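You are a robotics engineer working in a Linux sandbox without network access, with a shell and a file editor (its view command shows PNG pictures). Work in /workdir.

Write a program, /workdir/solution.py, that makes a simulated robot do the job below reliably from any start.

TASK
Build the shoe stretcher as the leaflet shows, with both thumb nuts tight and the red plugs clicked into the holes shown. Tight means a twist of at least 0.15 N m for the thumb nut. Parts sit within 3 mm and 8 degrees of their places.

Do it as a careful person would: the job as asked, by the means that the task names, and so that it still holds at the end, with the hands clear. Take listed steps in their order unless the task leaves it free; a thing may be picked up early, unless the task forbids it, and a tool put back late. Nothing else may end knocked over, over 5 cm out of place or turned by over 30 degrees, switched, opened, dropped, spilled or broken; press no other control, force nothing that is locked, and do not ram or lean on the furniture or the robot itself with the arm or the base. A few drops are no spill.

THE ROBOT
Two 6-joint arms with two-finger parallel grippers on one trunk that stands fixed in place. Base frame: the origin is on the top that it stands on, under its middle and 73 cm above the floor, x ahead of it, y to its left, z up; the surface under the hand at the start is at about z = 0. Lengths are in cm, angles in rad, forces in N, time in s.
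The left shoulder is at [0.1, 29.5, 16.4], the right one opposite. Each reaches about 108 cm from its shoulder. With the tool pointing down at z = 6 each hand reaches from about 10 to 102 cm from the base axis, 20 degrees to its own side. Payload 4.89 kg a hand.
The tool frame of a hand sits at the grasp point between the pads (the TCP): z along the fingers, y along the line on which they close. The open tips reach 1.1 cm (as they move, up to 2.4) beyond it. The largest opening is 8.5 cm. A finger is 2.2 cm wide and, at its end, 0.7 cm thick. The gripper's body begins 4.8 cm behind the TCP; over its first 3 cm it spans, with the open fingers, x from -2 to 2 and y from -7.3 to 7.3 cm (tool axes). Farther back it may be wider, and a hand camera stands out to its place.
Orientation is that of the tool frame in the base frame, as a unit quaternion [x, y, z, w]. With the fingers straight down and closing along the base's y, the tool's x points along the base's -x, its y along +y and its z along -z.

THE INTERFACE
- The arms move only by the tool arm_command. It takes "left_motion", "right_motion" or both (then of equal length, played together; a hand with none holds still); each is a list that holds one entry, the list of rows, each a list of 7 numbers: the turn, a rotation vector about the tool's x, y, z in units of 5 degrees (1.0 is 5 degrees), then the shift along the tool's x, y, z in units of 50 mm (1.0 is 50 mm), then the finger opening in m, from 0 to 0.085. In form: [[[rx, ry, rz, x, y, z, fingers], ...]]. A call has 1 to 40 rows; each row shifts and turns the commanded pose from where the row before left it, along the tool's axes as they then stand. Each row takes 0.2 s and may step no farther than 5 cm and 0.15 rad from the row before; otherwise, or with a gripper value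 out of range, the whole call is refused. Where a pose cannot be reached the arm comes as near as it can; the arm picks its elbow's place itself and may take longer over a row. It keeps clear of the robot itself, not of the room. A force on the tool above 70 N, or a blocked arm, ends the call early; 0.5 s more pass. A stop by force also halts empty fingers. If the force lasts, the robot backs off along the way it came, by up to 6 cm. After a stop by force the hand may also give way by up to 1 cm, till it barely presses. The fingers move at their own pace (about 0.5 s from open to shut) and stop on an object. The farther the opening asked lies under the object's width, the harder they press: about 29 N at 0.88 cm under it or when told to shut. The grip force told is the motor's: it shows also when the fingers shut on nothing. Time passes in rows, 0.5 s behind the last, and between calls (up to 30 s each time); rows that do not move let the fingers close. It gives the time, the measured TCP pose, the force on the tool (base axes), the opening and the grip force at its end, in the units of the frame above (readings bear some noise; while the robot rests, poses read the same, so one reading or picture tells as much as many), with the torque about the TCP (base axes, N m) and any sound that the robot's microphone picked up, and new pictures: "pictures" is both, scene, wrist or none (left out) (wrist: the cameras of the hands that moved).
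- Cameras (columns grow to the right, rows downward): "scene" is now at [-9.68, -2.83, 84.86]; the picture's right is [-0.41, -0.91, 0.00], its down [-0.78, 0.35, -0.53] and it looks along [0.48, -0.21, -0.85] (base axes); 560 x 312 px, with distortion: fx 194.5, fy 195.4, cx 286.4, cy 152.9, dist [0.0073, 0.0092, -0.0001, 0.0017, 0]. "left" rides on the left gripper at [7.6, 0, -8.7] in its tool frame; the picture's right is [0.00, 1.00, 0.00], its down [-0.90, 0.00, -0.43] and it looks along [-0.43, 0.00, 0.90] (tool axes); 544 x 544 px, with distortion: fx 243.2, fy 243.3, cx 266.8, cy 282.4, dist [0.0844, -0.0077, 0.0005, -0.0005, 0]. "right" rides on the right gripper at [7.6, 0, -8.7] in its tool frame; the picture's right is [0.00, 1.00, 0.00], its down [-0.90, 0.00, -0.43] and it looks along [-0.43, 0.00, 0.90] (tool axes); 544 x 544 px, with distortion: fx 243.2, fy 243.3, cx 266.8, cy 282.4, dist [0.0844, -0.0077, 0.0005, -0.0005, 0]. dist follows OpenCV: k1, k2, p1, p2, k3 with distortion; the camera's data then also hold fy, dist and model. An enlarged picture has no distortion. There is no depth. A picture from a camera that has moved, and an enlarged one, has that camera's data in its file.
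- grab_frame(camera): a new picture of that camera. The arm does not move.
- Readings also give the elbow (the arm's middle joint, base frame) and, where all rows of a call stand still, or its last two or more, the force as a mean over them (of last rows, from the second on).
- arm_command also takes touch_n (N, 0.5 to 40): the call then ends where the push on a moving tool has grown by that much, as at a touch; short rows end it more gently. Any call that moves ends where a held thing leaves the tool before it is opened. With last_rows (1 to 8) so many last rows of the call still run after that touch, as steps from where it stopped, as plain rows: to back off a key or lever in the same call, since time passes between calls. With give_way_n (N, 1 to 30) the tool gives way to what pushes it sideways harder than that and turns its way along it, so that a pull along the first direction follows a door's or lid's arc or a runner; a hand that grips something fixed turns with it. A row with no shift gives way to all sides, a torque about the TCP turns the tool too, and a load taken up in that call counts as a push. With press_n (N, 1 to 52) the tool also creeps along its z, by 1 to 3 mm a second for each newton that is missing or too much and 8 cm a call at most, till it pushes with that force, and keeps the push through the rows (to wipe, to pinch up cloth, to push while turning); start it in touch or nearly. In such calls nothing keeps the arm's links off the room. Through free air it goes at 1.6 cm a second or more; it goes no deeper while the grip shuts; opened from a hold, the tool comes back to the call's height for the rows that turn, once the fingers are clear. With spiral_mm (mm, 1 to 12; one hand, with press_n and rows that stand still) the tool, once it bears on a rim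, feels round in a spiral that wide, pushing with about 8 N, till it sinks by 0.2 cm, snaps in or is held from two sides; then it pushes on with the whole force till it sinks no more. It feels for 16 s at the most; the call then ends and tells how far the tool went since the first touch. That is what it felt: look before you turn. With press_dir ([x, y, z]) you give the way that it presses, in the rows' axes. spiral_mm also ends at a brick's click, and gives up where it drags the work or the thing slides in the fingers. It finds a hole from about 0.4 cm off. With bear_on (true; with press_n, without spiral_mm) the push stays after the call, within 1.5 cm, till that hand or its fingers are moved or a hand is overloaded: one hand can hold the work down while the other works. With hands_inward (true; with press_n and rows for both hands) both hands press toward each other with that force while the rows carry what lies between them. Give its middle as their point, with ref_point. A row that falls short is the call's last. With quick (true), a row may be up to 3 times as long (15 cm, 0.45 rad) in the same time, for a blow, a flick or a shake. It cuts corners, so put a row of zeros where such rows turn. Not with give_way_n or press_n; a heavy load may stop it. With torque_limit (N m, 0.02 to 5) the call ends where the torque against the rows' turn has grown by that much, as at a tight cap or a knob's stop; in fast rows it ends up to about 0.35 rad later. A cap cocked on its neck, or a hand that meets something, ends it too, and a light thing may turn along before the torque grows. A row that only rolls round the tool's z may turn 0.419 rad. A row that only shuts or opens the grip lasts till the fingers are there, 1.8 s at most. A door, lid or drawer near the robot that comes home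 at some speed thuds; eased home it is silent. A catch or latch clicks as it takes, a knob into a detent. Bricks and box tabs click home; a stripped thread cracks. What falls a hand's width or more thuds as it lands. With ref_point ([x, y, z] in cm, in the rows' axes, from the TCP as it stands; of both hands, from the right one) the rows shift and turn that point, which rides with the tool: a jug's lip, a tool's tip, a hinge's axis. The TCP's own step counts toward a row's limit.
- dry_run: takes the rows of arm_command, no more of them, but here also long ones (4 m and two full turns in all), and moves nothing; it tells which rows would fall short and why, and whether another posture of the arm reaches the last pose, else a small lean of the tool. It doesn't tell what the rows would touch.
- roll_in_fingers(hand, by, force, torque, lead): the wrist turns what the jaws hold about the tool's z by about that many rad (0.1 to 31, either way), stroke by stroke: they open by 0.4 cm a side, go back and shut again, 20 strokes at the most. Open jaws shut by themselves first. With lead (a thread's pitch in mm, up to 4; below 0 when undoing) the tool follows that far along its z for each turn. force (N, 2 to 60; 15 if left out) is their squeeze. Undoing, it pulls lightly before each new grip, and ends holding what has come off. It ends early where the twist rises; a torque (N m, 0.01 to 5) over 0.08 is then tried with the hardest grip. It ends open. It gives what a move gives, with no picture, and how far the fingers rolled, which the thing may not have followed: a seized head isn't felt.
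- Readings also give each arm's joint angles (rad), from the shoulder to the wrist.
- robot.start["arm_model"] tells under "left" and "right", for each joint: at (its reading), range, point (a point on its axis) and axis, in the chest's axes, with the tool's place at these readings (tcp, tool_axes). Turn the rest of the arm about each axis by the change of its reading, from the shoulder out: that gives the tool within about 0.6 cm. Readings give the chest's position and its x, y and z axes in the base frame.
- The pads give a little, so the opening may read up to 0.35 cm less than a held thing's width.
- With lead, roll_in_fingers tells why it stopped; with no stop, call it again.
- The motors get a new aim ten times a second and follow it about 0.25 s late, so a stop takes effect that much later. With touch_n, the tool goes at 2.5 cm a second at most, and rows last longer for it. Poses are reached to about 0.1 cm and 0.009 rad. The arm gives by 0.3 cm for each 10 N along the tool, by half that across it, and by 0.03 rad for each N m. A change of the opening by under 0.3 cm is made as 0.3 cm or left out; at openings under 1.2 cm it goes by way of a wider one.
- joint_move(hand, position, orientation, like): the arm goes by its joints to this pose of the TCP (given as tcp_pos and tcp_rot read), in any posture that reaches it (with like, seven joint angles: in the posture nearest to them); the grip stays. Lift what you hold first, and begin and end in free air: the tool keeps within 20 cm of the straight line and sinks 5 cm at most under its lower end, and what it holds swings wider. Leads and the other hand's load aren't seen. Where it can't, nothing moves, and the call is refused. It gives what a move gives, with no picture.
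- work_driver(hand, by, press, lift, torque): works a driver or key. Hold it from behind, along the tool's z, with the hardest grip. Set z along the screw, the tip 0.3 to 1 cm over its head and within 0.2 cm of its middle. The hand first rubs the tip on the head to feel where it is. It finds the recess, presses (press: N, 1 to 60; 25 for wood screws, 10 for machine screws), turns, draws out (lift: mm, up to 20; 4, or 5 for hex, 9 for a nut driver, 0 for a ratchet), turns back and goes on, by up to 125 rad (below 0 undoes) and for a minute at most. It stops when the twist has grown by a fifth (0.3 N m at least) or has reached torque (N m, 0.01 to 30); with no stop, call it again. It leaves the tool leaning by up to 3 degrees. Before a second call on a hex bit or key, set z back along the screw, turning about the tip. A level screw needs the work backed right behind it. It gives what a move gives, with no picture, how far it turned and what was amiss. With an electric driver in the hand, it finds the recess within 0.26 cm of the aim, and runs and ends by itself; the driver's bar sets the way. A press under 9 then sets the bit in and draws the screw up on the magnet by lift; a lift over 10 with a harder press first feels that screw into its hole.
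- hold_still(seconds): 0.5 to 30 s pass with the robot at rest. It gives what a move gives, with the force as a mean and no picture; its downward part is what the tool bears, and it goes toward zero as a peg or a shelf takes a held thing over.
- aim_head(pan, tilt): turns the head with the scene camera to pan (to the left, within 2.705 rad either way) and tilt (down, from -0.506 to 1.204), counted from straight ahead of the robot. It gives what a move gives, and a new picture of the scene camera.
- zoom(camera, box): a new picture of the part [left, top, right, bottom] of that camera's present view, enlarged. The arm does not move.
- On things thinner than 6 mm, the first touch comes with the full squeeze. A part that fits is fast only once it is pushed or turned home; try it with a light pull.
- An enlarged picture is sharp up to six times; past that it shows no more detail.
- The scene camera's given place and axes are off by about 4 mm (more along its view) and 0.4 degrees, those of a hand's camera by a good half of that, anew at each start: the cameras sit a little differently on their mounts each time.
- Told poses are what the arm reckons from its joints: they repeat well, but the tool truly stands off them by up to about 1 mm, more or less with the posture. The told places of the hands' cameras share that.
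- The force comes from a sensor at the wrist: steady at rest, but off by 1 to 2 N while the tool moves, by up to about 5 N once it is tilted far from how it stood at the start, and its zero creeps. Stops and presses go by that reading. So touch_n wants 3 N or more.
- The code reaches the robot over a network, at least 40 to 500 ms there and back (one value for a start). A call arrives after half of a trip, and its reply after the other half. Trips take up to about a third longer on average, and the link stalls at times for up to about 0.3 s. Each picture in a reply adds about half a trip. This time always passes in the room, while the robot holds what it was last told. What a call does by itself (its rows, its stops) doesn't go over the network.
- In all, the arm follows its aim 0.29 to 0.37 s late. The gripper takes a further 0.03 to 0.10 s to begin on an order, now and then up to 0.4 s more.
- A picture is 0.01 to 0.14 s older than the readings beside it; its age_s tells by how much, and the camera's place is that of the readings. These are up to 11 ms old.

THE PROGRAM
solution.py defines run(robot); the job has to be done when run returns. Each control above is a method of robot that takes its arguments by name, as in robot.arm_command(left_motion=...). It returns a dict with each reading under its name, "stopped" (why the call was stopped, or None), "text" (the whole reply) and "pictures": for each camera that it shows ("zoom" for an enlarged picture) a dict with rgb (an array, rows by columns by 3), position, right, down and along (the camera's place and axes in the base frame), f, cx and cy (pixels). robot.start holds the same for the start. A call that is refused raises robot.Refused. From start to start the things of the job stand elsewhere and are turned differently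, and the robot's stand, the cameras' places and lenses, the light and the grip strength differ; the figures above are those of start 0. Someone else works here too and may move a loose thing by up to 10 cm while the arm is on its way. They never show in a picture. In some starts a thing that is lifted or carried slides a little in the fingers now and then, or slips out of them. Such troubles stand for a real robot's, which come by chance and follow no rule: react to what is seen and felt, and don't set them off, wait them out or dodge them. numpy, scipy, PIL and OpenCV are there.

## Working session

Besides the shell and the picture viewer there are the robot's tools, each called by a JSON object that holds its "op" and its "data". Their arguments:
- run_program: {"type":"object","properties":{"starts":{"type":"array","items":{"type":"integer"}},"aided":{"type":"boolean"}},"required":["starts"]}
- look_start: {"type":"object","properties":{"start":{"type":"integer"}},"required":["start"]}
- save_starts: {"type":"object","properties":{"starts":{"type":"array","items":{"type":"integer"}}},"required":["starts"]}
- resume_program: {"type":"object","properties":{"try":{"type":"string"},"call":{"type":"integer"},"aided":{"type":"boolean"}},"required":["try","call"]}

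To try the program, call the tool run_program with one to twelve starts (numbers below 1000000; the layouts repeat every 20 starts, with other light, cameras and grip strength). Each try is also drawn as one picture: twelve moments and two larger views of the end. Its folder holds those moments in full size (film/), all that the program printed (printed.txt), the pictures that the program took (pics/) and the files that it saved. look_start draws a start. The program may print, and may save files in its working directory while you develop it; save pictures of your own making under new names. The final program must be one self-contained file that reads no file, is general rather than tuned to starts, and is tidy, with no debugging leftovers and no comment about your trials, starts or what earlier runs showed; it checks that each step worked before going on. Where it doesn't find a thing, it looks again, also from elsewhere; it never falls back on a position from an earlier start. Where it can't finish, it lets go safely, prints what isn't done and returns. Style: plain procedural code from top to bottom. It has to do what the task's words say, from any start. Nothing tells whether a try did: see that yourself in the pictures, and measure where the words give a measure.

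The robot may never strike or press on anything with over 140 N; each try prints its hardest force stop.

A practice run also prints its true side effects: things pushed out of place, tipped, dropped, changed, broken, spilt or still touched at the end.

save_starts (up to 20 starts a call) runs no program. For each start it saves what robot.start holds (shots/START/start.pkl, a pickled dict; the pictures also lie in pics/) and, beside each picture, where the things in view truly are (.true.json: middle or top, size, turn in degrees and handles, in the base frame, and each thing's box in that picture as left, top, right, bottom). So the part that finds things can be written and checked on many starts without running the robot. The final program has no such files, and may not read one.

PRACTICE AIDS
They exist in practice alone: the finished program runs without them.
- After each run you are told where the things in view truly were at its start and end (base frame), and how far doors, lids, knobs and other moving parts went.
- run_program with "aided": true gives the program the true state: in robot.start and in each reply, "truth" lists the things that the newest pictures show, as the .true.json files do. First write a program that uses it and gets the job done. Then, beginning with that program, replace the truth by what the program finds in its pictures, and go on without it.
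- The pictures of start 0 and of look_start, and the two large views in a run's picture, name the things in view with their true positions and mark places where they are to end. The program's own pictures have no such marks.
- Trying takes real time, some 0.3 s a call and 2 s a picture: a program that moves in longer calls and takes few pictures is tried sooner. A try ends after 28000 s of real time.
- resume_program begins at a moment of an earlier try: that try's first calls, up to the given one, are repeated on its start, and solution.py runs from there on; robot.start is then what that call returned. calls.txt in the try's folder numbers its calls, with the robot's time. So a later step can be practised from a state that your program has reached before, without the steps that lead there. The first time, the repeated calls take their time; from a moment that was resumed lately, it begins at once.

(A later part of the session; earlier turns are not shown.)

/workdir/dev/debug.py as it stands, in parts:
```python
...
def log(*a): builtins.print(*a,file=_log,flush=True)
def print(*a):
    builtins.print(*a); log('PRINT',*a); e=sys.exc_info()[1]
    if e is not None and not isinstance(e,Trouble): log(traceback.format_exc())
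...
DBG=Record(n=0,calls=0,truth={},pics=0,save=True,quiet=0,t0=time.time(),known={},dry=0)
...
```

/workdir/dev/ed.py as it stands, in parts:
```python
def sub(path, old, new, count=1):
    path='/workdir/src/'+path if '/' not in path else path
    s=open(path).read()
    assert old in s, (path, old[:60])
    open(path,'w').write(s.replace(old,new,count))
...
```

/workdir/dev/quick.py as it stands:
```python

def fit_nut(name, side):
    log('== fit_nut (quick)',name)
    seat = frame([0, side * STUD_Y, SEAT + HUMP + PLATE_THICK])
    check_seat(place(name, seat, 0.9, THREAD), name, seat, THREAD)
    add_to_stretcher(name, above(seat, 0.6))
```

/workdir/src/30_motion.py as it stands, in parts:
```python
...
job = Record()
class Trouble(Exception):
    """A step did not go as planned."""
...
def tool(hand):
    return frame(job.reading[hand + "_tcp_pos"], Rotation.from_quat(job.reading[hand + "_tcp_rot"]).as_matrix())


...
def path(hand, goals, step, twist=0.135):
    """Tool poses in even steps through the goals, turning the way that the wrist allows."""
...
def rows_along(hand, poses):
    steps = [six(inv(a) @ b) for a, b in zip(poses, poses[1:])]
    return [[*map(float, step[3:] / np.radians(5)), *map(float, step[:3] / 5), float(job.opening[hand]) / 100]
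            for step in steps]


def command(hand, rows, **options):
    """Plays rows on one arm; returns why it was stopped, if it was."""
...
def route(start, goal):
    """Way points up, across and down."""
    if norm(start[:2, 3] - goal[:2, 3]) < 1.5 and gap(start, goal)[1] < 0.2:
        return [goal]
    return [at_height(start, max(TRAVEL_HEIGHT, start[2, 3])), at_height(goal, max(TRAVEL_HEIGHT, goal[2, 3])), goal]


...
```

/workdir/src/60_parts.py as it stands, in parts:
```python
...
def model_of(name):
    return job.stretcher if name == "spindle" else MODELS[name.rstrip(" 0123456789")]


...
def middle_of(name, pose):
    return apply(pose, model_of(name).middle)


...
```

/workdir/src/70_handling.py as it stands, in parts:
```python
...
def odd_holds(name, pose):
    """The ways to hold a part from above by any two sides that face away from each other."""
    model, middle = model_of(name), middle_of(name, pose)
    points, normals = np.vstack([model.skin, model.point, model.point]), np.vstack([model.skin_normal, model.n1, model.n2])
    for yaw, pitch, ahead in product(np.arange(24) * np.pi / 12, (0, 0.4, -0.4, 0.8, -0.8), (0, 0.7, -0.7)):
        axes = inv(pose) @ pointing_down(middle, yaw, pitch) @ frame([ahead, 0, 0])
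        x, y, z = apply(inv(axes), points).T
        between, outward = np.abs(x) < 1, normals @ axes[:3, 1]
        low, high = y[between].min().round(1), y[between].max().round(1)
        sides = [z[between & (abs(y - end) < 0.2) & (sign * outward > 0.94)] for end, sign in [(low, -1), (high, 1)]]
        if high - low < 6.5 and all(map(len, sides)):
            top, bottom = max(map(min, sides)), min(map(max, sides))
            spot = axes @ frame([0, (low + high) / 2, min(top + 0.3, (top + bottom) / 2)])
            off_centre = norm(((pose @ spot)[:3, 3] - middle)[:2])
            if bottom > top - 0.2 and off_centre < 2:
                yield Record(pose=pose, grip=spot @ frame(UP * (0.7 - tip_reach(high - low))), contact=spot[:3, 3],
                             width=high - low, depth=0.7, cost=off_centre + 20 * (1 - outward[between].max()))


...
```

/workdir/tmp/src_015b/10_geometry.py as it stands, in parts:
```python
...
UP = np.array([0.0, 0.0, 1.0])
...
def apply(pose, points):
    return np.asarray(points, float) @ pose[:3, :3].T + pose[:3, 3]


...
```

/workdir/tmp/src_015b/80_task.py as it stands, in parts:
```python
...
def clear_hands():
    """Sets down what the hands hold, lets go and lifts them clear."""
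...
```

```bash
cd /workdir && cat > tmp/e3.py <<'EOF'
exec(open('/workdir/dev/ed.py').read())
sub('70_handling.py','''    model, middle = model_of(name), middle_of(name, pose)
    points, normals = np.vstack([model.skin, model.point, model.point]), np.vstack([model.skin_normal, model.n1, model.n2])
''','''    model, middle = model_of(name), apply(pose, model_of(name).skin.mean(0))
    points = np.vstack([model.skin, model.point, model.point])
    normals = np.vstack([model.skin_normal, model.n1, model.n2])
''')
EOF
python tmp/e3.py; sed -i "s/for name in \[.*/for name in ['spindle','left half']:/" tmp/g1.py; OMP_NUM_THREADS=1 timeout 570 python tmp/g1.py | grep -v "rest 0 -> rest 0"
cat > dev/drop.py <<'EOF'

# forced drops and forced misses (development only)
_rng=np.random.default_rng(DBG.start)
_P={'spindle':0.25,'left half':0.3,'right half':0.3,'plate':0.4,'nut 1':0.4,'nut 2':0.4,'heel':0.7,'plug 1':0.35,'plug 2':0.35,'plug 3':0.35}
DROPS={n:int(_rng.integers(1,4)) for n,p in _P.items() if _rng.random()<p}
MISSES={n:_rng.uniform(0,6.28) for n in _P if n not in DROPS and 'half' not in n and _rng.random()<0.5}
log('DROPS',DROPS,'MISSES',MISSES)
_travel=travel
def travel(hand,goal):
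    load=job.load[hand]
    if load and load.name in DROPS:
        DROPS[load.name]-=1
        if DROPS[load.name]<=0 or load.name=='spindle':
            del DROPS[load.name]
            rows=rows_along(hand,path(hand,route(tool(hand),goal),2.5)); k=int(_rng.integers(1,max(2,len(rows)-1)))
            rows=rows[:k+2]; spin=_rng.normal(size=3)*0.7
            for r in rows[-3:]: r[:3]=[float(a) for a in np.clip(np.array(r[:3])*0.3+spin,-0.95,0.95)]
            for r in rows[-2:]: r[6]=min(0.085,(load.width+1.5)/100)
            rows+=[[0,0,0,0,0,0,rows[-1][6]]]*2+[[0,0,0,0,0,0,job.opening[hand]/100]]*4
            log('PRINT FORCED DROP',load.name)
            command(hand,rows)
    return _travel(hand,goal)
_align=align
def align(hand,point,target):
    name=job.load[hand].name
    if name in MISSES:
        a=MISSES.pop(name); target=target+0.25*np.array([np.cos(a),np.sin(a),0]); log('PRINT FORCED MISS',name)
    return _align(hand,point,target)
_attempt=attempt
def attempt(step,*details):
    for retries in range(5):
        job.retries=retries
        try: return step(*details)
        except Exception as trouble:
            print(f"{step.__name__}: {trouble}"); clear_hands()
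    print('GAVE UP',step.__name__,*details)
    if step.__name__ not in ('fit_nut','fit_heel','fit_plug'): raise Trouble('end')
EOF
./mk.sh dev/debug.py dev/quick.py dev/drop.py
(OMP_NUM_THREADS=1 timeout 500 python tmp/s4.py 0 > tmp/o0.txt 2>&1 &); OMP_NUM_THREADS=1 timeout 400 python tmp/s4.py 1; cat tmp/o0.txt
```

```text
spindle rest 1 -> rest 0 odd_holds 0.58 left w 2.1 lean 0.00 goal lean 0.87 cost 3.9 odd 28 3s
spindle rest 1 -> rest 0 odd_holds 0.58 left w 2.1 lean 0.00 goal lean 0.87 cost 3.9 odd 24 3s
spindle rest 2 -> rest 0 odd_holds 0.58 left w 2.0 lean 0.00 goal lean 0.87 cost 4.0 odd 26 3s
spindle rest 2 -> rest 0 odd_holds 0.58 left w 2.1 lean 0.00 goal lean 0.87 cost 3.9 odd 24 3s
left half rest 1 -> rest 0 odd_holds 0.58 left w 2.7 lean 0.00 goal lean 0.99 cost 4.9 odd 12 1s
left half rest 1 -> rest 0 odd_holds 0.58 left w 3.0 lean 0.00 goal lean 0.99 cost 4.4 odd 8 1s
left half rest 2 -> rest 0 odd_holds 0.58 left w 2.7 lean 0.00 goal lean 0.99 cost 4.9 odd 14 1s
left half rest 2 -> rest 0 odd_holds 0.58 left w 3.0 lean 0.00 goal lean 0.99 cost 4.7 odd 12 1s
left half rest 3 -> rest 1 odd_holds 0.58 left w 3.9 lean 0.00 goal lean 0.99 cost 4.5 odd 44 2s
left half rest 3 -> rest 1 odd_holds 0.58 left w 4.2 lean 0.00 goal lean 0.99 cost 4.4 odd 38 2s
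1878 solution.py
_start1 [14. 37.] True plug .82<.00> plug .77<.00> plug .67<.00> spind .53<.16> left  .66<.25> right .55<.23> block .82<.00> heel .63<.46> plate .68<.24> nut .65<.28> nut .63<.28> 8.6
_start3 [14. 37.] True plug .78<.00> plug .66<.00> plug .65<.00> spind .52<.19> left  .61<.26> right .56<.21> block .88<.00> heel .64<.47> plate .64<.20> nut .63<.30> nut .54<.28> 8.5
_start5 [14. 37.] True plug .88<.00> plug .78<.00> plug .71<.00> spind .57<.24> left  .60<.25> right .62<.21> block .87<.00> heel .59<.40> plate .61<.28> nut .71<.25> nut .48<.25> 8.7
_start7 [14. 37.] True plug .88<.00> plug .77<.00> plug .75<.00> spind .56<.21> left  .62<.27> right .63<.23> block .86<.00> heel .69<.47> plate .54<.28> nut .59<.25> nut .47<.25> 9.1
start10 [14. 37.] True plug .84<.00> plug .81<.00> plug .79<.00> spind .48<.18> left  .59<.27> right .61<.26> block .87<.00> heel .64<.50> plate .72<.24> nut .53<.42> nut .51<.42> 9.0
start12 [14. 37.] True plug .85<.00> plug .83<.00> plug .79<.00> spind .56<.15> left  .59<.28> right .62<.28> block .89<.00> heel .65<.51> plate .60<.24> nut .65<.29> nut .47<.29> 8.5
start14 [14. 37.] True plug .91<.00> plug .86<.00> plug .83<.00> spind .59<.22> left  .56<.25> right .59<.22> block .77<.00> heel .50<.30> plate .60<.25> nut .59<.30> nut .52<.27> 8.1
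start16 [14. 37.] True plug .88<.00> plug .87<.00> plug .83<.00> spind .50<.25> left  .62<.26> right .60<.23> block .89<.00> heel .71<.50> plate .61<.29> nut .68<.27> nut .51<.27> 8.5
start18 [14. 37.] True plug .90<.00> plug .90<.00> plug .85<.00> spind .50<.13> left  .63<.27> right .66<.27> block .89<.00> heel .66<.47> plate .75<.27> nut .64<.41> nut .55<.41> 8.4
start28 [14. 37.] True plug .83<.00> plug .82<.00> plug .77<.00> spind .50<.21> left  .60<.27> right .62<.26> block .85<.00> heel .70<.45> plate .62<.30> nut .64<.27> nut .62<.27> 8.9
art5042 [14. 37.] True plug .83<.00> plug .80<.00> plug .76<.00> spind .51<.16> left  .64<.27> right .55<.26> block .77<.00> heel .55<.31> plate .65<.27> nut .56<.27> nut .51<.27> 8.4
_start0 [14. 37.] True plug .83<.00> plug .79<.00> plug .71<.00> spind .53<.15> left  .59<.22> right .50<.22> block .75<.00> heel .59<.42> plate .60<.26> nut .63<.30> nut .48<.30> 8.6
_start2 [15. 37.] True plug .74<.00> plug .72<.00> plug .71<.00> spind .48<.20> left  .61<.23> right .54<.28> block .75<.00> heel .54<.38> plate .63<.30> nut .51<.33> nut .47<.33> 8.6
_start4 [14. 37.] True plug .86<.00> plug .86<.00> plug .86<.00> spind .59<.16> left  .60<.28> right .59<.23> block .90<.00> heel .65<.45> plate .60<.28> nut .69<.28> nut .49<.28> 8.8
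_start6 [15. 37.] True plug .79<.00> plug .78<.00> plug .77<.00> spind .46<.23> left  .59<.29> right .63<.23> block .91<.00> heel .62<.51> plate .67<.23> nut .72<.29> nut .55<.27> 8.8
_start9 [15. 37.] True plug .90<.00> plug .85<.00> plug .81<.00> spind .52<.12> left  .56<.23> right .52<.20> block .91<.00> heel .65<.41> plate .65<.25> nut .68<.26> nut .63<.26> 8.6
start11 [14. 38.] True plug .86<.00> plug .79<.00> plug .79<.00> spind .53<.28> left  .65<.28> right .61<.21> block .90<.00> heel .73<.47> plate .64<.30> nut .57<.32> nut .55<.32> 8.8
start13 [14. 37.] True plug .87<.00> plug .87<.00> plug .80<.00> spind .50<.15> left  .60<.28> right .53<.24> block .84<.00> heel .66<.49> plate .70<.15> nut .69<.37> nut .53<.37> 8.1
start15 [14. 37.] True plug .82<.00> plug .78<.00> plug .76<.00> spind .55<.25> left  .66<.23> right .52<.21> block .87<.00> heel .68<.42> plate .70<.26> nut .52<.40> nut .49<.40> 8.8
start17 [14. 37.] True plug .76<.00> plug .74<.00> plug .72<.00> spind .53<.15> left  .56<.24> right .60<.25> block .83<.00> heel .65<.44> plate .65<.30> nut .47<.29> nut .29!!(25.3)<.29> 8.4
start19 [14. 37.] True plug .84<.00> plug .84<.00> plug .84<.00> spind .53<.14> left  .67<.25> right .50<.22> block .85<.00> heel .68<.40> plate .74<.26> nut .57<.33> nut .51<.33> 8.6
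```

{"op": "run_program", "data": {"starts": [300,301,302,303,304,305,306,307,308,309,310,311], "aided": true}}

```text
start 300: the program ran to its end; ended at 794 s after 483 calls; force stops 0; side effects: none; picture: runs/016_start300/film.png
truly, at the start (base frame, cm): stretcher spindle middle [26.6, -12.7, 4.0], turned -176.0 degrees; left wooden toe half middle [29.8, 15.9, 3.1], turned -86.0 degrees; right wooden toe half middle [20.2, -22.7, 3.1], turned 169.0 degrees; brass hinge plate middle [42.5, -3.0, 1.9], turned -90.0 degrees; wooden heel block middle [45.3, -14.3, 3.1], turned 77.0 degrees; thumb nut middle [35.0, 0.1, 1.7], turned -29.0 degrees; thumb nut middle [37.4, 18.6, 1.7], turned 167.0 degrees; red bunion plug middle [40.5, -34.4, 3.0], turned -90.0 degrees; red bunion plug middle [40.5, -39.0, 3.0], turned -90.0 degrees; red bunion plug middle [40.5, -43.6, 3.0], turned -90.0 degrees; stretcher leaflet middle [60.9, -19.4, 13.3], turned -91.0 degrees; drilled plug block middle [40.5, -39.0, 1.9], turned -90.0 degrees; blue work board middle [34.5, -13.0, 0.9], turned -90.0 degrees
truly, at the end (base frame, cm): stretcher spindle middle [27.8, -5.1, 4.0], turned -69.0 degrees; left wooden toe half middle [33.6, -13.9, 3.5], turned -69.0 degrees; right wooden toe half middle [29.0, -15.5, 3.5], turned -70.0 degrees; brass hinge plate middle [35.6, 10.1, 1.2], turned -57.0 degrees; wooden heel block middle [45.3, -14.3, 3.1], turned 77.0 degrees; thumb nut middle [35.0, 0.1, 1.7], turned -29.0 degrees; thumb nut middle [37.4, 18.6, 1.7], turned 167.0 degrees; red bunion plug middle [40.5, -34.4, 3.0], turned -90.0 degrees; red bunion plug middle [40.5, -39.0, 3.0], turned -90.0 degrees; red bunion plug middle [40.5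, -43.6, 3.0], turned -90.0 degrees; drilled plug block middle [40.5, -39.0, 1.9], turned -90.0 degrees; stretcher leaflet middle [60.9, -19.4, 13.3], turned -91.0 degrees
fit_plate: the plate is not in the fingers
fit_plate: the fingers met something at the plate
fit_plate: the plate is not in the fingers
fit_plate: the plate is not in the fingers
fit_plate: the plate is not in the fingers
GAVE UP fit_plate
Stopped, as end. Not fitted: plate, nut 1, nut 2, heel, plug 1, plug 2, plug 3.

start 301: the program ran to its end; ended at 1194 s after 805 calls; force stops 0; side effects: none; picture: runs/016_start301/film.png
truly, at the start (base frame, cm): stretcher spindle middle [21.6, 5.7, 4.0], turned -116.0 degrees; left wooden toe half middle [27.8, 33.0, 3.1], turned -85.0 degrees; right wooden toe half middle [25.7, -16.8, 3.1], turned -7.0 degrees; brass hinge plate middle [40.7, 14.3, 1.9], turned -89.0 degrees; wooden heel block middle [41.7, 4.8, 3.1], turned 104.0 degrees; thumb nut middle [37.8, 21.0, 1.7], turned -22.0 degrees; thumb nut middle [42.9, 32.8, 1.7], turned 161.0 degrees; red bunion plug middle [39.0, -17.2, 3.0], turned -89.0 degrees; red bunion plug middle [39.1, -21.8, 3.0], turned -89.0 degrees; red bunion plug middle [39.1, -26.4, 3.0], turned -89.0 degrees; stretcher leaflet middle [61.1, 1.9, 13.3], turned -89.0 degrees; drilled plug block middle [39.1, -21.8, 1.9], turned -89.0 degrees; blue work board middle [32.8, 4.2, 0.9], turned -89.0 degrees
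truly, at the end (base frame, cm): stretcher spindle middle [29.4, 6.0, 4.0], turned -86.0 degrees; left wooden toe half middle [32.6, -4.0, 3.5], turned -85.0 degrees; right wooden toe half middle [27.8, -4.4, 3.5], turned -85.0 degrees; brass hinge plate middle [29.7, 1.5, 5.8], turned -85.0 degrees; wooden heel block middle [29.0, 10.9, 3.5], turned -86.0 degrees; thumb nut middle [31.8, 1.7, 7.2], turned -48.0 degrees; thumb nut middle [27.7, 1.4, 7.2], turned 103.0 degrees; red bunion plug middle [32.1, -9.2, 4.2], turned -83.0 degrees; red bunion plug middle [28.3, -6.9, 4.2], turned -27.0 degrees; red bunion plug middle [32.8, -4.0, 4.2], turned 18.0 degrees; drilled plug block middle [39.1, -21.6, 1.9], turned -89.0 degrees
fit_half: the left half is not in the fingers
fit_half: the left half is not in the fingers
fit_nut: the nut 2 is not in the fingers
fit_nut: the nut 2 is not in the fingers
fit_plug: the plug 2 is not in the fingers
The stretcher is built.

start 302: the program ran to its end; ended at 1075 s after 681 calls; force stops 0; side effects: none; picture: runs/016_start302/film.png
truly, at the start (base frame, cm): stretcher spindle middle [18.3, -11.7, 4.0], turned 135.0 degrees; left wooden toe half middle [24.8, 15.9, 3.1], turned -86.0 degrees; right wooden toe half middle [22.2, -35.1, 3.1], turned -141.0 degrees; brass hinge plate middle [37.5, -3.0, 1.9], turned -90.0 degrees; wooden heel block middle [35.3, -20.1, 3.1], turned -5.0 degrees; thumb nut middle [34.2, 2.1, 1.7], turned -69.0 degrees; thumb nut middle [15.0, 14.4, 1.7], turned -25.0 degrees; red bunion plug middle [35.5, -34.4, 3.0], turned -90.0 degrees; red bunion plug middle [35.5, -39.0, 3.0], turned -90.0 degrees; red bunion plug middle [35.5, -43.6, 3.0], turned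 -90.0 degrees; stretcher leaflet middle [55.8, -14.7, 13.3], turned -90.0 degrees; blue work board middle [29.5, -13.0, 0.9], turned -90.0 degrees; drilled plug block middle [35.5, -39.0, 1.9], turned -90.0 degrees
truly, at the end (base frame, cm): stretcher spindle middle [25.3, -7.9, 4.0], turned -91.0 degrees; left wooden toe half middle [27.6, -18.3, 3.5], turned -91.0 degrees; right wooden toe half middle [22.7, -18.2, 3.5], turned -91.0 degrees; brass hinge plate middle [25.2, -12.5, 5.8], turned -91.0 degrees; wooden heel block middle [25.4, -3.1, 3.5], turned -92.0 degrees; thumb nut middle [23.1, -12.4, 7.2], turned -65.0 degrees; thumb nut middle [27.3, -12.5, 7.2], turned -129.0 degrees; red bunion plug middle [26.5, -23.3, 4.2], turned -18.0 degrees; red bunion plug middle [23.0, -20.8, 4.2], turned -32.0 degrees; red bunion plug middle [27.7, -18.3, 4.2], turned 48.0 degrees; blue work board middle [29.5, -13.0, 0.9], turned -90.0 degrees; drilled plug block middle [35.5, -39.0, 1.9], turned -90.0 degrees; stretcher leaflet middle [55.8, -14.7, 13.3], turned -90.0 degrees
fit_half: the left half has moved
fit_nut: the nut 1 is not in the fingers
fit_plug: the plug 3 is not in the fingers
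The stretcher is built.

start 303: the program ran to its end; ended at 2526 s after 1492 calls; force stops 0; side effects: none; picture: runs/016_start303/film.png
truly, at the start (base frame, cm): stretcher spindle middle [20.4, -2.4, 4.0], turned 138.0 degrees; left wooden toe half middle [29.8, 25.9, 3.1], turned -86.0 degrees; right wooden toe half middle [27.0, -20.1, 3.1], turned 171.0 degrees; brass hinge plate middle [42.5, 7.0, 1.9], turned -90.0 degrees; wooden heel block middle [45.3, -0.4, 3.1], turned -12.0 degrees; thumb nut middle [32.4, 13.0, 1.7], turned -70.0 degrees; thumb nut middle [37.2, 19.7, 1.7], turned -157.0 degrees; red bunion plug middle [40.5, -24.4, 3.0], turned -90.0 degrees; red bunion plug middle [40.5, -29.0, 3.0], turned -90.0 degrees; red bunion plug middle [40.5, -33.6, 3.0], turned -90.0 degrees; stretcher leaflet middle [61.1, 6.7, 13.3], turned -90.0 degrees; blue work board middle [34.5, -3.0, 0.9], turned -90.0 degrees; drilled plug block middle [40.5, -29.0, 1.9], turned -90.0 degrees
truly, at the end (base frame, cm): stretcher spindle middle [26.7, 2.4, 4.0], turned -82.0 degrees; left wooden toe half middle [30.6, -7.4, 3.5], turned -80.0 degrees; right wooden toe half middle [25.7, -8.1, 3.5], turned -82.0 degrees; brass hinge plate middle [27.3, -2.0, 5.8], turned -81.0 degrees; wooden heel block middle [15.3, 5.0, 2.1], turned -167.0 degrees; thumb nut middle [25.2, -2.3, 7.2], turned -45.0 degrees; thumb nut middle [29.4, -1.7, 7.2], turned 15.0 degrees; red bunion plug middle [30.5, -12.5, 4.2], turned -28.0 degrees; red bunion plug middle [26.4, -10.6, 4.2], turned -73.0 degrees; red bunion plug middle [30.8, -7.3, 4.2], turned 85.0 degrees; drilled plug block middle [40.5, -29.0, 1.9], turned -90.0 degrees
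lay_spindle: the spindle is not in the fingers
fit_half: the right half is not in the fingers
fit_nut: the nut 1 is not in the fingers
fit_nut: the nut 2 is not in the fingers
fit_heel: the heel is not in the fingers
fit_heel: the fingers met something at the heel
fit_heel: the fingers met something at the heel
fit_heel: the fingers met something at the heel
fit_heel: the fingers met something at the heel
GAVE UP fit_heel
fit_plug: the plug 1 is not in the fingers
fit_plug: the plug 1 sits badly in the fingers
fit_plug: the plug 2 is not in the fingers
fit_plug: the plug 3 is not in the fingers
The stretcher is built.

start 304: the program ran to its end; ended at 2102 s after 1212 calls; force stops 0; side effects: none; picture: runs/016_start304/film.png
truly, at the start (base frame, cm): stretcher spindle middle [29.0, -5.5, 4.0], turned -90.0 degrees; left wooden toe half middle [29.8, 20.9, 3.1], turned -86.0 degrees; right wooden toe half middle [31.2, -45.7, 3.1], turned -66.0 degrees; brass hinge plate middle [42.5, 2.0, 1.9], turned -90.0 degrees; wooden heel block middle [43.4, -14.6, 3.1], turned -63.0 degrees; thumb nut middle [35.1, -5.2, 1.7], turned -165.0 degrees; thumb nut middle [36.2, 26.4, 1.7], turned -54.0 degrees; red bunion plug middle [40.5, -29.4, 3.0], turned -90.0 degrees; red bunion plug middle [40.5, -34.0, 3.0], turned -90.0 degrees; red bunion plug middle [40.5, -38.6, 3.0], turned -90.0 degrees; stretcher leaflet middle [60.5, -8.0, 13.3], turned -90.0 degrees; drilled plug block middle [40.5, -34.0, 1.9], turned -90.0 degrees; blue work board middle [34.5, -8.0, 0.9], turned -90.0 degrees
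truly, at the end (base frame, cm): stretcher spindle middle [28.9, -4.9, 4.0], turned -88.0 degrees; left wooden toe half middle [31.7, -15.1, 3.5], turned -88.0 degrees; right wooden toe half middle [26.7, -15.3, 3.5], turned -89.0 degrees; brass hinge plate middle [29.0, -9.4, 5.8], turned -87.0 degrees; wooden heel block middle [28.7, -0.1, 3.5], turned -88.0 degrees; thumb nut middle [27.0, -9.5, 7.2], turned -172.0 degrees; thumb nut middle [29.5, -16.5, 4.6], turned 155.0 degrees; red bunion plug middle [29.5, -18.4, 4.7], turned -63.0 degrees; red bunion plug middle [31.0, -20.2, 4.2], turned 175.0 degrees; red bunion plug middle [31.9, -15.1, 4.2], turned 12.0 degrees; drilled plug block middle [40.5, -33.8, 1.9], turned -90.0 degrees
fit_nut: the nut 1 is not in the fingers
fit_nut: the fingers met something at the nut 1
fit_nut: the right hand has no hold on the nut 1
fit_nut: the fingers met something at the nut 1
fit_nut: the nut 1 is not in the fingers
GAVE UP fit_nut nut 1 1
fit_heel: the heel is not in the fingers
fit_plug: the plug 1 is not in the fingers
fit_plug: the plug 2 is not in the fingers
fit_plug: the fingers met something at the plug 2
fit_plug: the fingers met something at the plug 2
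fit_plug: the right hand has no hold on the plug 2
fit_plug: the right hand has no hold on the plug 2
GAVE UP fit_plug plug 2 -1 1
fit_plug: the plug 3 is not in the fingers
The stretcher is built.

start 305: the program ran to its end; ended at 1222 s after 749 calls; force stops 0; side effects: none; picture: runs/016_start305/film.png
truly, at the start (base frame, cm): stretcher spindle middle [26.7, -5.1, 4.0], turned -93.0 degrees; left wooden toe half middle [28.9, 21.2, 3.1], turned -89.0 degrees; right wooden toe half middle [26.1, -28.5, 3.1], turned -81.0 degrees; brass hinge plate middle [40.6, 1.7, 1.9], turned -93.0 degrees; wooden heel block middle [41.6, -16.7, 3.1], turned -63.0 degrees; thumb nut middle [36.6, -6.0, 1.7], turned 90.0 degrees; thumb nut middle [34.0, 24.1, 1.7], turned 85.0 degrees; red bunion plug middle [37.0, -29.5, 3.0], turned -93.0 degrees; red bunion plug middle [36.8, -34.1, 3.0], turned -93.0 degrees; red bunion plug middle [36.5, -38.7, 3.0], turned -93.0 degrees; stretcher leaflet middle [61.4, -6.9, 13.3], turned -91.0 degrees; drilled plug block middle [36.8, -34.1, 1.9], turned -93.0 degrees
truly, at the end (base frame, cm): stretcher spindle middle [30.0, 0.1, 4.0], turned -105.0 degrees; left wooden toe half middle [29.7, -10.5, 3.5], turned -105.0 degrees; right wooden toe half middle [24.9, -9.2, 3.5], turned -107.0 degrees; brass hinge plate middle [28.9, -4.3, 5.8], turned -105.0 degrees; wooden heel block middle [31.3, 4.9, 3.5], turned -106.0 degrees; thumb nut middle [26.8, -3.7, 7.2], turned 103.0 degrees; thumb nut middle [30.9, -4.8, 7.2], turned 39.0 degrees; red bunion plug middle [24.5, -11.8, 4.2], turned -50.0 degrees; red bunion plug middle [27.5, -15.2, 4.2], turned -80.0 degrees; red bunion plug middle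 [29.9, -10.5, 4.2], turned 15.0 degrees; drilled plug block middle [36.8, -34.2, 1.9], turned -93.0 degrees
fit_heel: the heel is not in the fingers
fit_plug: the plug 3 does not sit in its place
fit_plug: the plug 3 does not sit in its place
fit_plug: the plug 3 does not sit in its place
fit_plug: the plug 3 does not sit in its place
fit_plug: the plug 3 does not sit in its place
GAVE UP fit_plug plug 3 1 2
The stretcher is built.

start 306: the program ran to its end; ended at 1005 s after 609 calls; force stops 0; side effects: none; picture: runs/016_start306/film.png
truly, at the start (base frame, cm): stretcher spindle middle [23.6, 4.9, 4.0], turned -89.0 degrees; left wooden toe half middle [24.2, 31.3, 3.1], turned -85.0 degrees; right wooden toe half middle [20.9, -19.8, 3.1], turned 78.0 degrees; brass hinge plate middle [37.0, 12.6, 1.9], turned -89.0 degrees; wooden heel block middle [39.8, 4.6, 3.1], turned -73.0 degrees; thumb nut middle [33.8, 7.0, 1.7], turned 128.0 degrees; thumb nut middle [31.9, 26.3, 1.7], turned -4.0 degrees; red bunion plug middle [35.3, -18.9, 3.0], turned -89.0 degrees; red bunion plug middle [35.3, -23.5, 3.0], turned -89.0 degrees; red bunion plug middle [35.4, -28.1, 3.0], turned -89.0 degrees; stretcher leaflet middle [55.5, 2.0, 13.3], turned -90.0 degrees; drilled plug block middle [35.3, -23.5, 1.9], turned -89.0 degrees; blue work board middle [29.1, 2.5, 0.9], turned -89.0 degrees
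truly, at the end (base frame, cm): stretcher spindle middle [26.5, 5.0, 4.0], turned -85.0 degrees; left wooden toe half middle [29.9, -5.0, 3.5], turned -84.0 degrees; right wooden toe half middle [25.0, -5.5, 3.5], turned -85.0 degrees; brass hinge plate middle [26.9, 0.5, 5.8], turned -85.0 degrees; wooden heel block middle [26.1, 9.9, 3.5], turned -85.0 degrees; thumb nut middle [24.8, 0.4, 7.2], turned 135.0 degrees; thumb nut middle [29.0, 0.7, 7.2], turned -59.0 degrees; red bunion plug middle [30.0, -5.0, 4.2], turned -23.0 degrees; red bunion plug middle [29.4, -10.1, 4.2], turned -55.0 degrees; red bunion plug middle [25.6, -8.0, 4.2], turned -140.0 degrees; drilled plug block middle [35.4, -23.5, 1.9], turned -89.0 degrees
lay_spindle: the spindle is not in the fingers
fit_half: the left half is not in the fingers
fit_plug: the plug 2 is not in the fingers
The stretcher is built.

start 307: the program ran to its end; ended at 4564 s after 2416 calls; force stops 0; side effects: none; picture: runs/016_start307/film.png
truly, at the start (base frame, cm): stretcher spindle middle [27.5, -8.7, 4.0], turned -109.0 degrees; left wooden toe half middle [29.8, 20.9, 3.1], turned -86.0 degrees; right wooden toe half middle [28.8, -38.8, 3.1], turned -145.0 degrees; brass hinge plate middle [42.5, 2.0, 1.9], turned -90.0 degrees; wooden heel block middle [41.6, -5.8, 3.1], turned 151.0 degrees; thumb nut middle [38.6, 9.2, 1.7], turned -136.0 degrees; thumb nut middle [45.8, 16.5, 1.7], turned 17.0 degrees; red bunion plug middle [40.5, -29.4, 3.0], turned -90.0 degrees; red bunion plug middle [40.5, -34.0, 3.0], turned -90.0 degrees; red bunion plug middle [40.5, -38.6, 3.0], turned -90.0 degrees; stretcher leaflet middle [61.0, -3.9, 13.3], turned -91.0 degrees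; drilled plug block middle [40.5, -34.0, 1.9], turned -90.0 degrees; blue work board middle [34.5, -8.0, 0.9], turned -90.0 degrees
truly, at the end (base frame, cm): stretcher spindle middle [31.4, 15.9, 4.1], turned -44.0 degrees; left wooden toe half middle [39.0, 8.6, 3.1], turned -44.0 degrees; right wooden toe half middle [38.3, 8.9, 7.8], turned -45.0 degrees; brass hinge plate middle [36.2, 14.5, 4.6], turned -44.0 degrees; wooden heel block middle [30.5, 2.6, 3.1], turned 59.0 degrees; thumb nut middle [36.6, 15.3, 6.8], turned -44.0 degrees; thumb nut middle [37.0, 15.0, 2.6], turned -44.0 degrees; red bunion plug middle [28.0, -13.5, 2.0], turned -61.0 degrees; drilled plug block middle [40.5, -35.2, 1.9], turned -89.0 degrees
fit_half: the left half is not in the fingers
fit_nut: the nut 1 is not in the fingers
fit_heel: the heel is not in the fingers
fit_heel: the right arm falls short
fit_heel: the heel is not in the fingers
fit_heel: the heel is not in the fingers
fit_heel: the heel does not come to lie well
GAVE UP fit_heel
fit_plug: the plug 1 is not in the fingers
fit_plug: the plug 1 does not sit in its place
fit_plug: the right hand met something on its way down
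fit_plug: the right hand met something on its way down
fit_plug: the right hand met something on its way down
GAVE UP fit_plug plug 1 1 0
fit_plug: the plug 2 is not in the fingers
fit_plug: the plug 2 is not in the fingers
fit_plug: the plug 2 does not sit in its place
fit_plug: the stretcher is not where it was
fit_plug: the plug 2 does not sit in its place
GAVE UP fit_plug plug 2 -1 1
fit_plug: the plug 3 is not in the fingers
fit_plug: the plug 3 is not in the fingers
fit_plug: the plug 3 does not come to lie well
fit_plug: the plug 3 is not in the fingers
fit_plug: the plug 3 does not come to lie well
GAVE UP fit_plug plug 3 1 2
The stretcher is built.

start 308: the program ran to its end; ended at 1008 s after 627 calls; force stops 2, the hardest at 70 N; side effects: none; picture: runs/016_start308/film.png
truly, at the start (base frame, cm): stretcher spindle middle [29.0, -0.5, 4.0], turned -90.0 degrees; left wooden toe half middle [29.8, 25.9, 3.1], turned -86.0 degrees; right wooden toe half middle [24.4, -26.8, 3.1], turned -105.0 degrees; brass hinge plate middle [42.5, 7.0, 1.9], turned -90.0 degrees; wooden heel block middle [41.0, -1.8, 3.1], turned -18.0 degrees; thumb nut middle [37.2, 16.6, 1.7], turned -124.0 degrees; thumb nut middle [45.3, 30.0, 1.7], turned 101.0 degrees; red bunion plug middle [40.5, -24.4, 3.0], turned -90.0 degrees; red bunion plug middle [40.5, -29.0, 3.0], turned -90.0 degrees; red bunion plug middle [40.5, -33.6, 3.0], turned -90.0 degrees; stretcher leaflet middle [61.6, -5.2, 13.3], turned -89.0 degrees; drilled plug block middle [40.5, -29.0, 1.9], turned -90.0 degrees; blue work board middle [34.5, -3.0, 0.9], turned -90.0 degrees
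truly, at the end (base frame, cm): stretcher spindle middle [30.1, 1.7, 4.0], turned -86.0 degrees; left wooden toe half middle [33.2, -8.4, 3.5], turned -85.0 degrees; right wooden toe half middle [28.2, -8.7, 3.5], turned -88.0 degrees; brass hinge plate middle [30.4, -2.8, 5.8], turned -86.0 degrees; wooden heel block middle [29.8, 6.6, 3.5], turned -87.0 degrees; thumb nut middle [28.2, -2.9, 7.2], turned -121.0 degrees; thumb nut middle [32.4, -2.6, 7.2], turned 40.0 degrees; red bunion plug middle [28.6, -11.3, 4.2], turned -54.0 degrees; red bunion plug middle [32.6, -13.5, 4.2], turned -54.0 degrees; red bunion plug middle [33.3, -8.3, 4.2], turned -22.0 degrees; drilled plug block middle [40.5, -29.0, 1.9], turned -90.0 degrees
fit_half: the right half does not go on
fit_half: the right half has moved
fit_half: the right half is not in the fingers
fit_nut: the nut 1 is not in the fingers
The stretcher is built.

start 309: the program ran to its end; ended at 1217 s after 666 calls; force stops 1, the hardest at 70 N; side effects: none; picture: runs/016_start309/film.png
truly, at the start (base frame, cm): stretcher spindle middle [20.0, 0.7, 4.0], turned 144.0 degrees; left wooden toe half middle [29.0, 26.4, 3.1], turned -87.0 degrees; right wooden toe half middle [17.4, -15.9, 3.1], turned -177.0 degrees; brass hinge plate middle [41.2, 7.2, 1.9], turned -91.0 degrees; wooden heel block middle [41.7, -2.7, 3.1], turned -151.0 degrees; thumb nut middle [39.4, 17.3, 1.7], turned -91.0 degrees; thumb nut middle [45.0, 23.4, 1.7], turned 119.0 degrees; red bunion plug middle [38.3, -24.1, 3.0], turned -91.0 degrees; red bunion plug middle [38.2, -28.7, 3.0], turned -91.0 degrees; red bunion plug middle [38.1, -33.3, 3.0], turned -91.0 degrees; drilled plug block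 middle [38.2, -28.7, 1.9], turned -91.0 degrees; stretcher leaflet middle [60.5, -3.0, 13.3], turned -90.0 degrees; blue work board middle [32.9, -2.6, 0.9], turned -91.0 degrees
truly, at the end (base frame, cm): stretcher spindle middle [30.7, 0.8, 4.0], turned -83.0 degrees; left wooden toe half middle [34.4, -9.1, 3.5], turned -82.0 degrees; right wooden toe half middle [29.6, -9.7, 3.5], turned -83.0 degrees; brass hinge plate middle [31.2, -3.7, 5.8], turned -83.0 degrees; wooden heel block middle [30.1, 5.7, 3.5], turned -84.0 degrees; thumb nut middle [29.1, -3.9, 7.2], turned -92.0 degrees; thumb nut middle [33.3, -3.4, 7.2], turned 58.0 degrees; red bunion plug middle [30.2, -12.2, 4.2], turned -55.0 degrees; red bunion plug middle [34.2, -14.3, 4.2], turned -55.0 degrees; red bunion plug middle [34.6, -9.1, 4.2], turned 6.0 degrees; drilled plug block middle [38.3, -28.7, 1.9], turned -92.0 degrees
lay_spindle: the spindle is not in the fingers
fit_plate: the plate is not in the fingers
fit_plate: the plate is not in the fingers
fit_nut: the nut 1 has moved
fit_heel: the heel is not in the fingers
The stretcher is built.

start 310: the program ran to its end; ended at 1469 s after 832 calls; force stops 1, the hardest at 70 N; side effects: none; picture: runs/016_start310/film.png
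truly, at the start (base frame, cm): stretcher spindle middle [26.6, -0.6, 4.0], turned 25.0 degrees; left wooden toe half middle [29.8, 35.9, 3.1], turned -86.0 degrees; right wooden toe half middle [29.3, -23.7, 3.1], turned -114.0 degrees; brass hinge plate middle [42.5, 17.0, 1.9], turned -90.0 degrees; wooden heel block middle [45.5, -1.0, 3.1], turned -123.0 degrees; thumb nut middle [30.8, 14.8, 1.7], turned 123.0 degrees; thumb nut middle [22.8, 23.9, 1.7], turned -34.0 degrees; red bunion plug middle [40.5, -14.4, 3.0], turned -90.0 degrees; red bunion plug middle [40.5, -19.0, 3.0], turned -90.0 degrees; red bunion plug middle [40.5, -23.6, 3.0], turned -90.0 degrees; stretcher leaflet middle [61.7, 5.2, 13.3], turned -90.0 degrees; drilled plug block middle [40.5, -19.0, 1.9], turned -90.0 degrees; blue work board middle [34.5, 7.0, 0.9], turned -90.0 degrees
truly, at the end (base frame, cm): stretcher spindle middle [26.2, 4.6, 4.0], turned -84.0 degrees; left wooden toe half middle [29.8, -5.4, 3.5], turned -84.0 degrees; right wooden toe half middle [25.0, -6.0, 3.5], turned -84.0 degrees; brass hinge plate middle [26.7, 0.0, 5.8], turned -83.0 degrees; wooden heel block middle [25.7, 9.4, 3.5], turned -84.0 degrees; thumb nut middle [28.8, 0.3, 7.2], turned 104.0 degrees; thumb nut middle [24.6, -0.1, 7.2], turned -37.0 degrees; red bunion plug middle [29.9, -5.4, 4.2], turned -21.0 degrees; red bunion plug middle [29.4, -10.6, 4.2], turned -53.0 degrees; red bunion plug middle [34.6, -7.4, 2.1], turned 35.0 degrees; drilled plug block middle [40.5, -19.0, 1.9], turned -90.0 degrees
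fit_heel: the heel is not in the fingers
fit_plug: the plug 2 is not in the fingers
fit_plug: the right hand has no hold on the plug 2
fit_plug: the right hand has no hold on the plug 2
fit_plug: the right hand has no hold on the plug 2
fit_plug: the right hand has no hold on the plug 2
GAVE UP fit_plug plug 2 -1 1
The stretcher is built.

start 311: the program ran to its end; ended at 1265 s after 693 calls; force stops 0; side effects: none; picture: runs/016_start311/film.png
truly, at the start (base frame, cm): stretcher spindle middle [28.6, 1.5, 4.0], turned -90.0 degrees; left wooden toe half middle [29.2, 27.9, 3.1], turned -86.0 degrees; right wooden toe half middle [26.8, -28.6, 3.1], turned -60.0 degrees; brass hinge plate middle [42.0, 9.1, 1.9], turned -90.0 degrees; wooden heel block middle [39.9, -2.3, 3.1], turned -33.0 degrees; thumb nut middle [35.5, 12.6, 1.7], turned -3.0 degrees; thumb nut middle [19.4, 28.2, 1.7], turned -118.0 degrees; red bunion plug middle [40.3, -22.3, 3.0], turned -90.0 degrees; red bunion plug middle [40.3, -26.9, 3.0], turned -90.0 degrees; red bunion plug middle [40.4, -31.5, 3.0], turned -90.0 degrees; stretcher leaflet middle [60.5, -3.0, 13.3], turned -90.0 degrees; drilled plug block middle [40.3, -26.9, 1.9], turned -90.0 degrees; blue work board middle [34.1, -1.0, 0.9], turned -90.0 degrees
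truly, at the end (base frame, cm): stretcher spindle middle [27.3, 1.4, 4.0], turned -69.0 degrees; left wooden toe half middle [33.3, -7.3, 3.5], turned -68.0 degrees; right wooden toe half middle [28.7, -9.2, 3.5], turned -69.0 degrees; brass hinge plate middle [28.9, -2.8, 5.8], turned -69.0 degrees; wooden heel block middle [25.6, 5.9, 3.5], turned -69.0 degrees; thumb nut middle [30.8, -2.1, 7.2], turned -29.0 degrees; thumb nut middle [26.9, -3.6, 7.2], turned -90.0 degrees; red bunion plug middle [29.9, -11.5, 4.2], turned -69.0 degrees; red bunion plug middle [34.3, -12.4, 4.2], turned -70.0 degrees; red bunion plug middle [33.4, -7.2, 4.2], turned 125.0 degrees; drilled plug block middle [40.3, -26.8, 1.9], turned -90.0 degrees
fit_plate: the plate is not in the fingers
fit_heel: the heel is not in the fingers
fit_plug: the plug 1 is not in the fingers
The stretcher is built.
```

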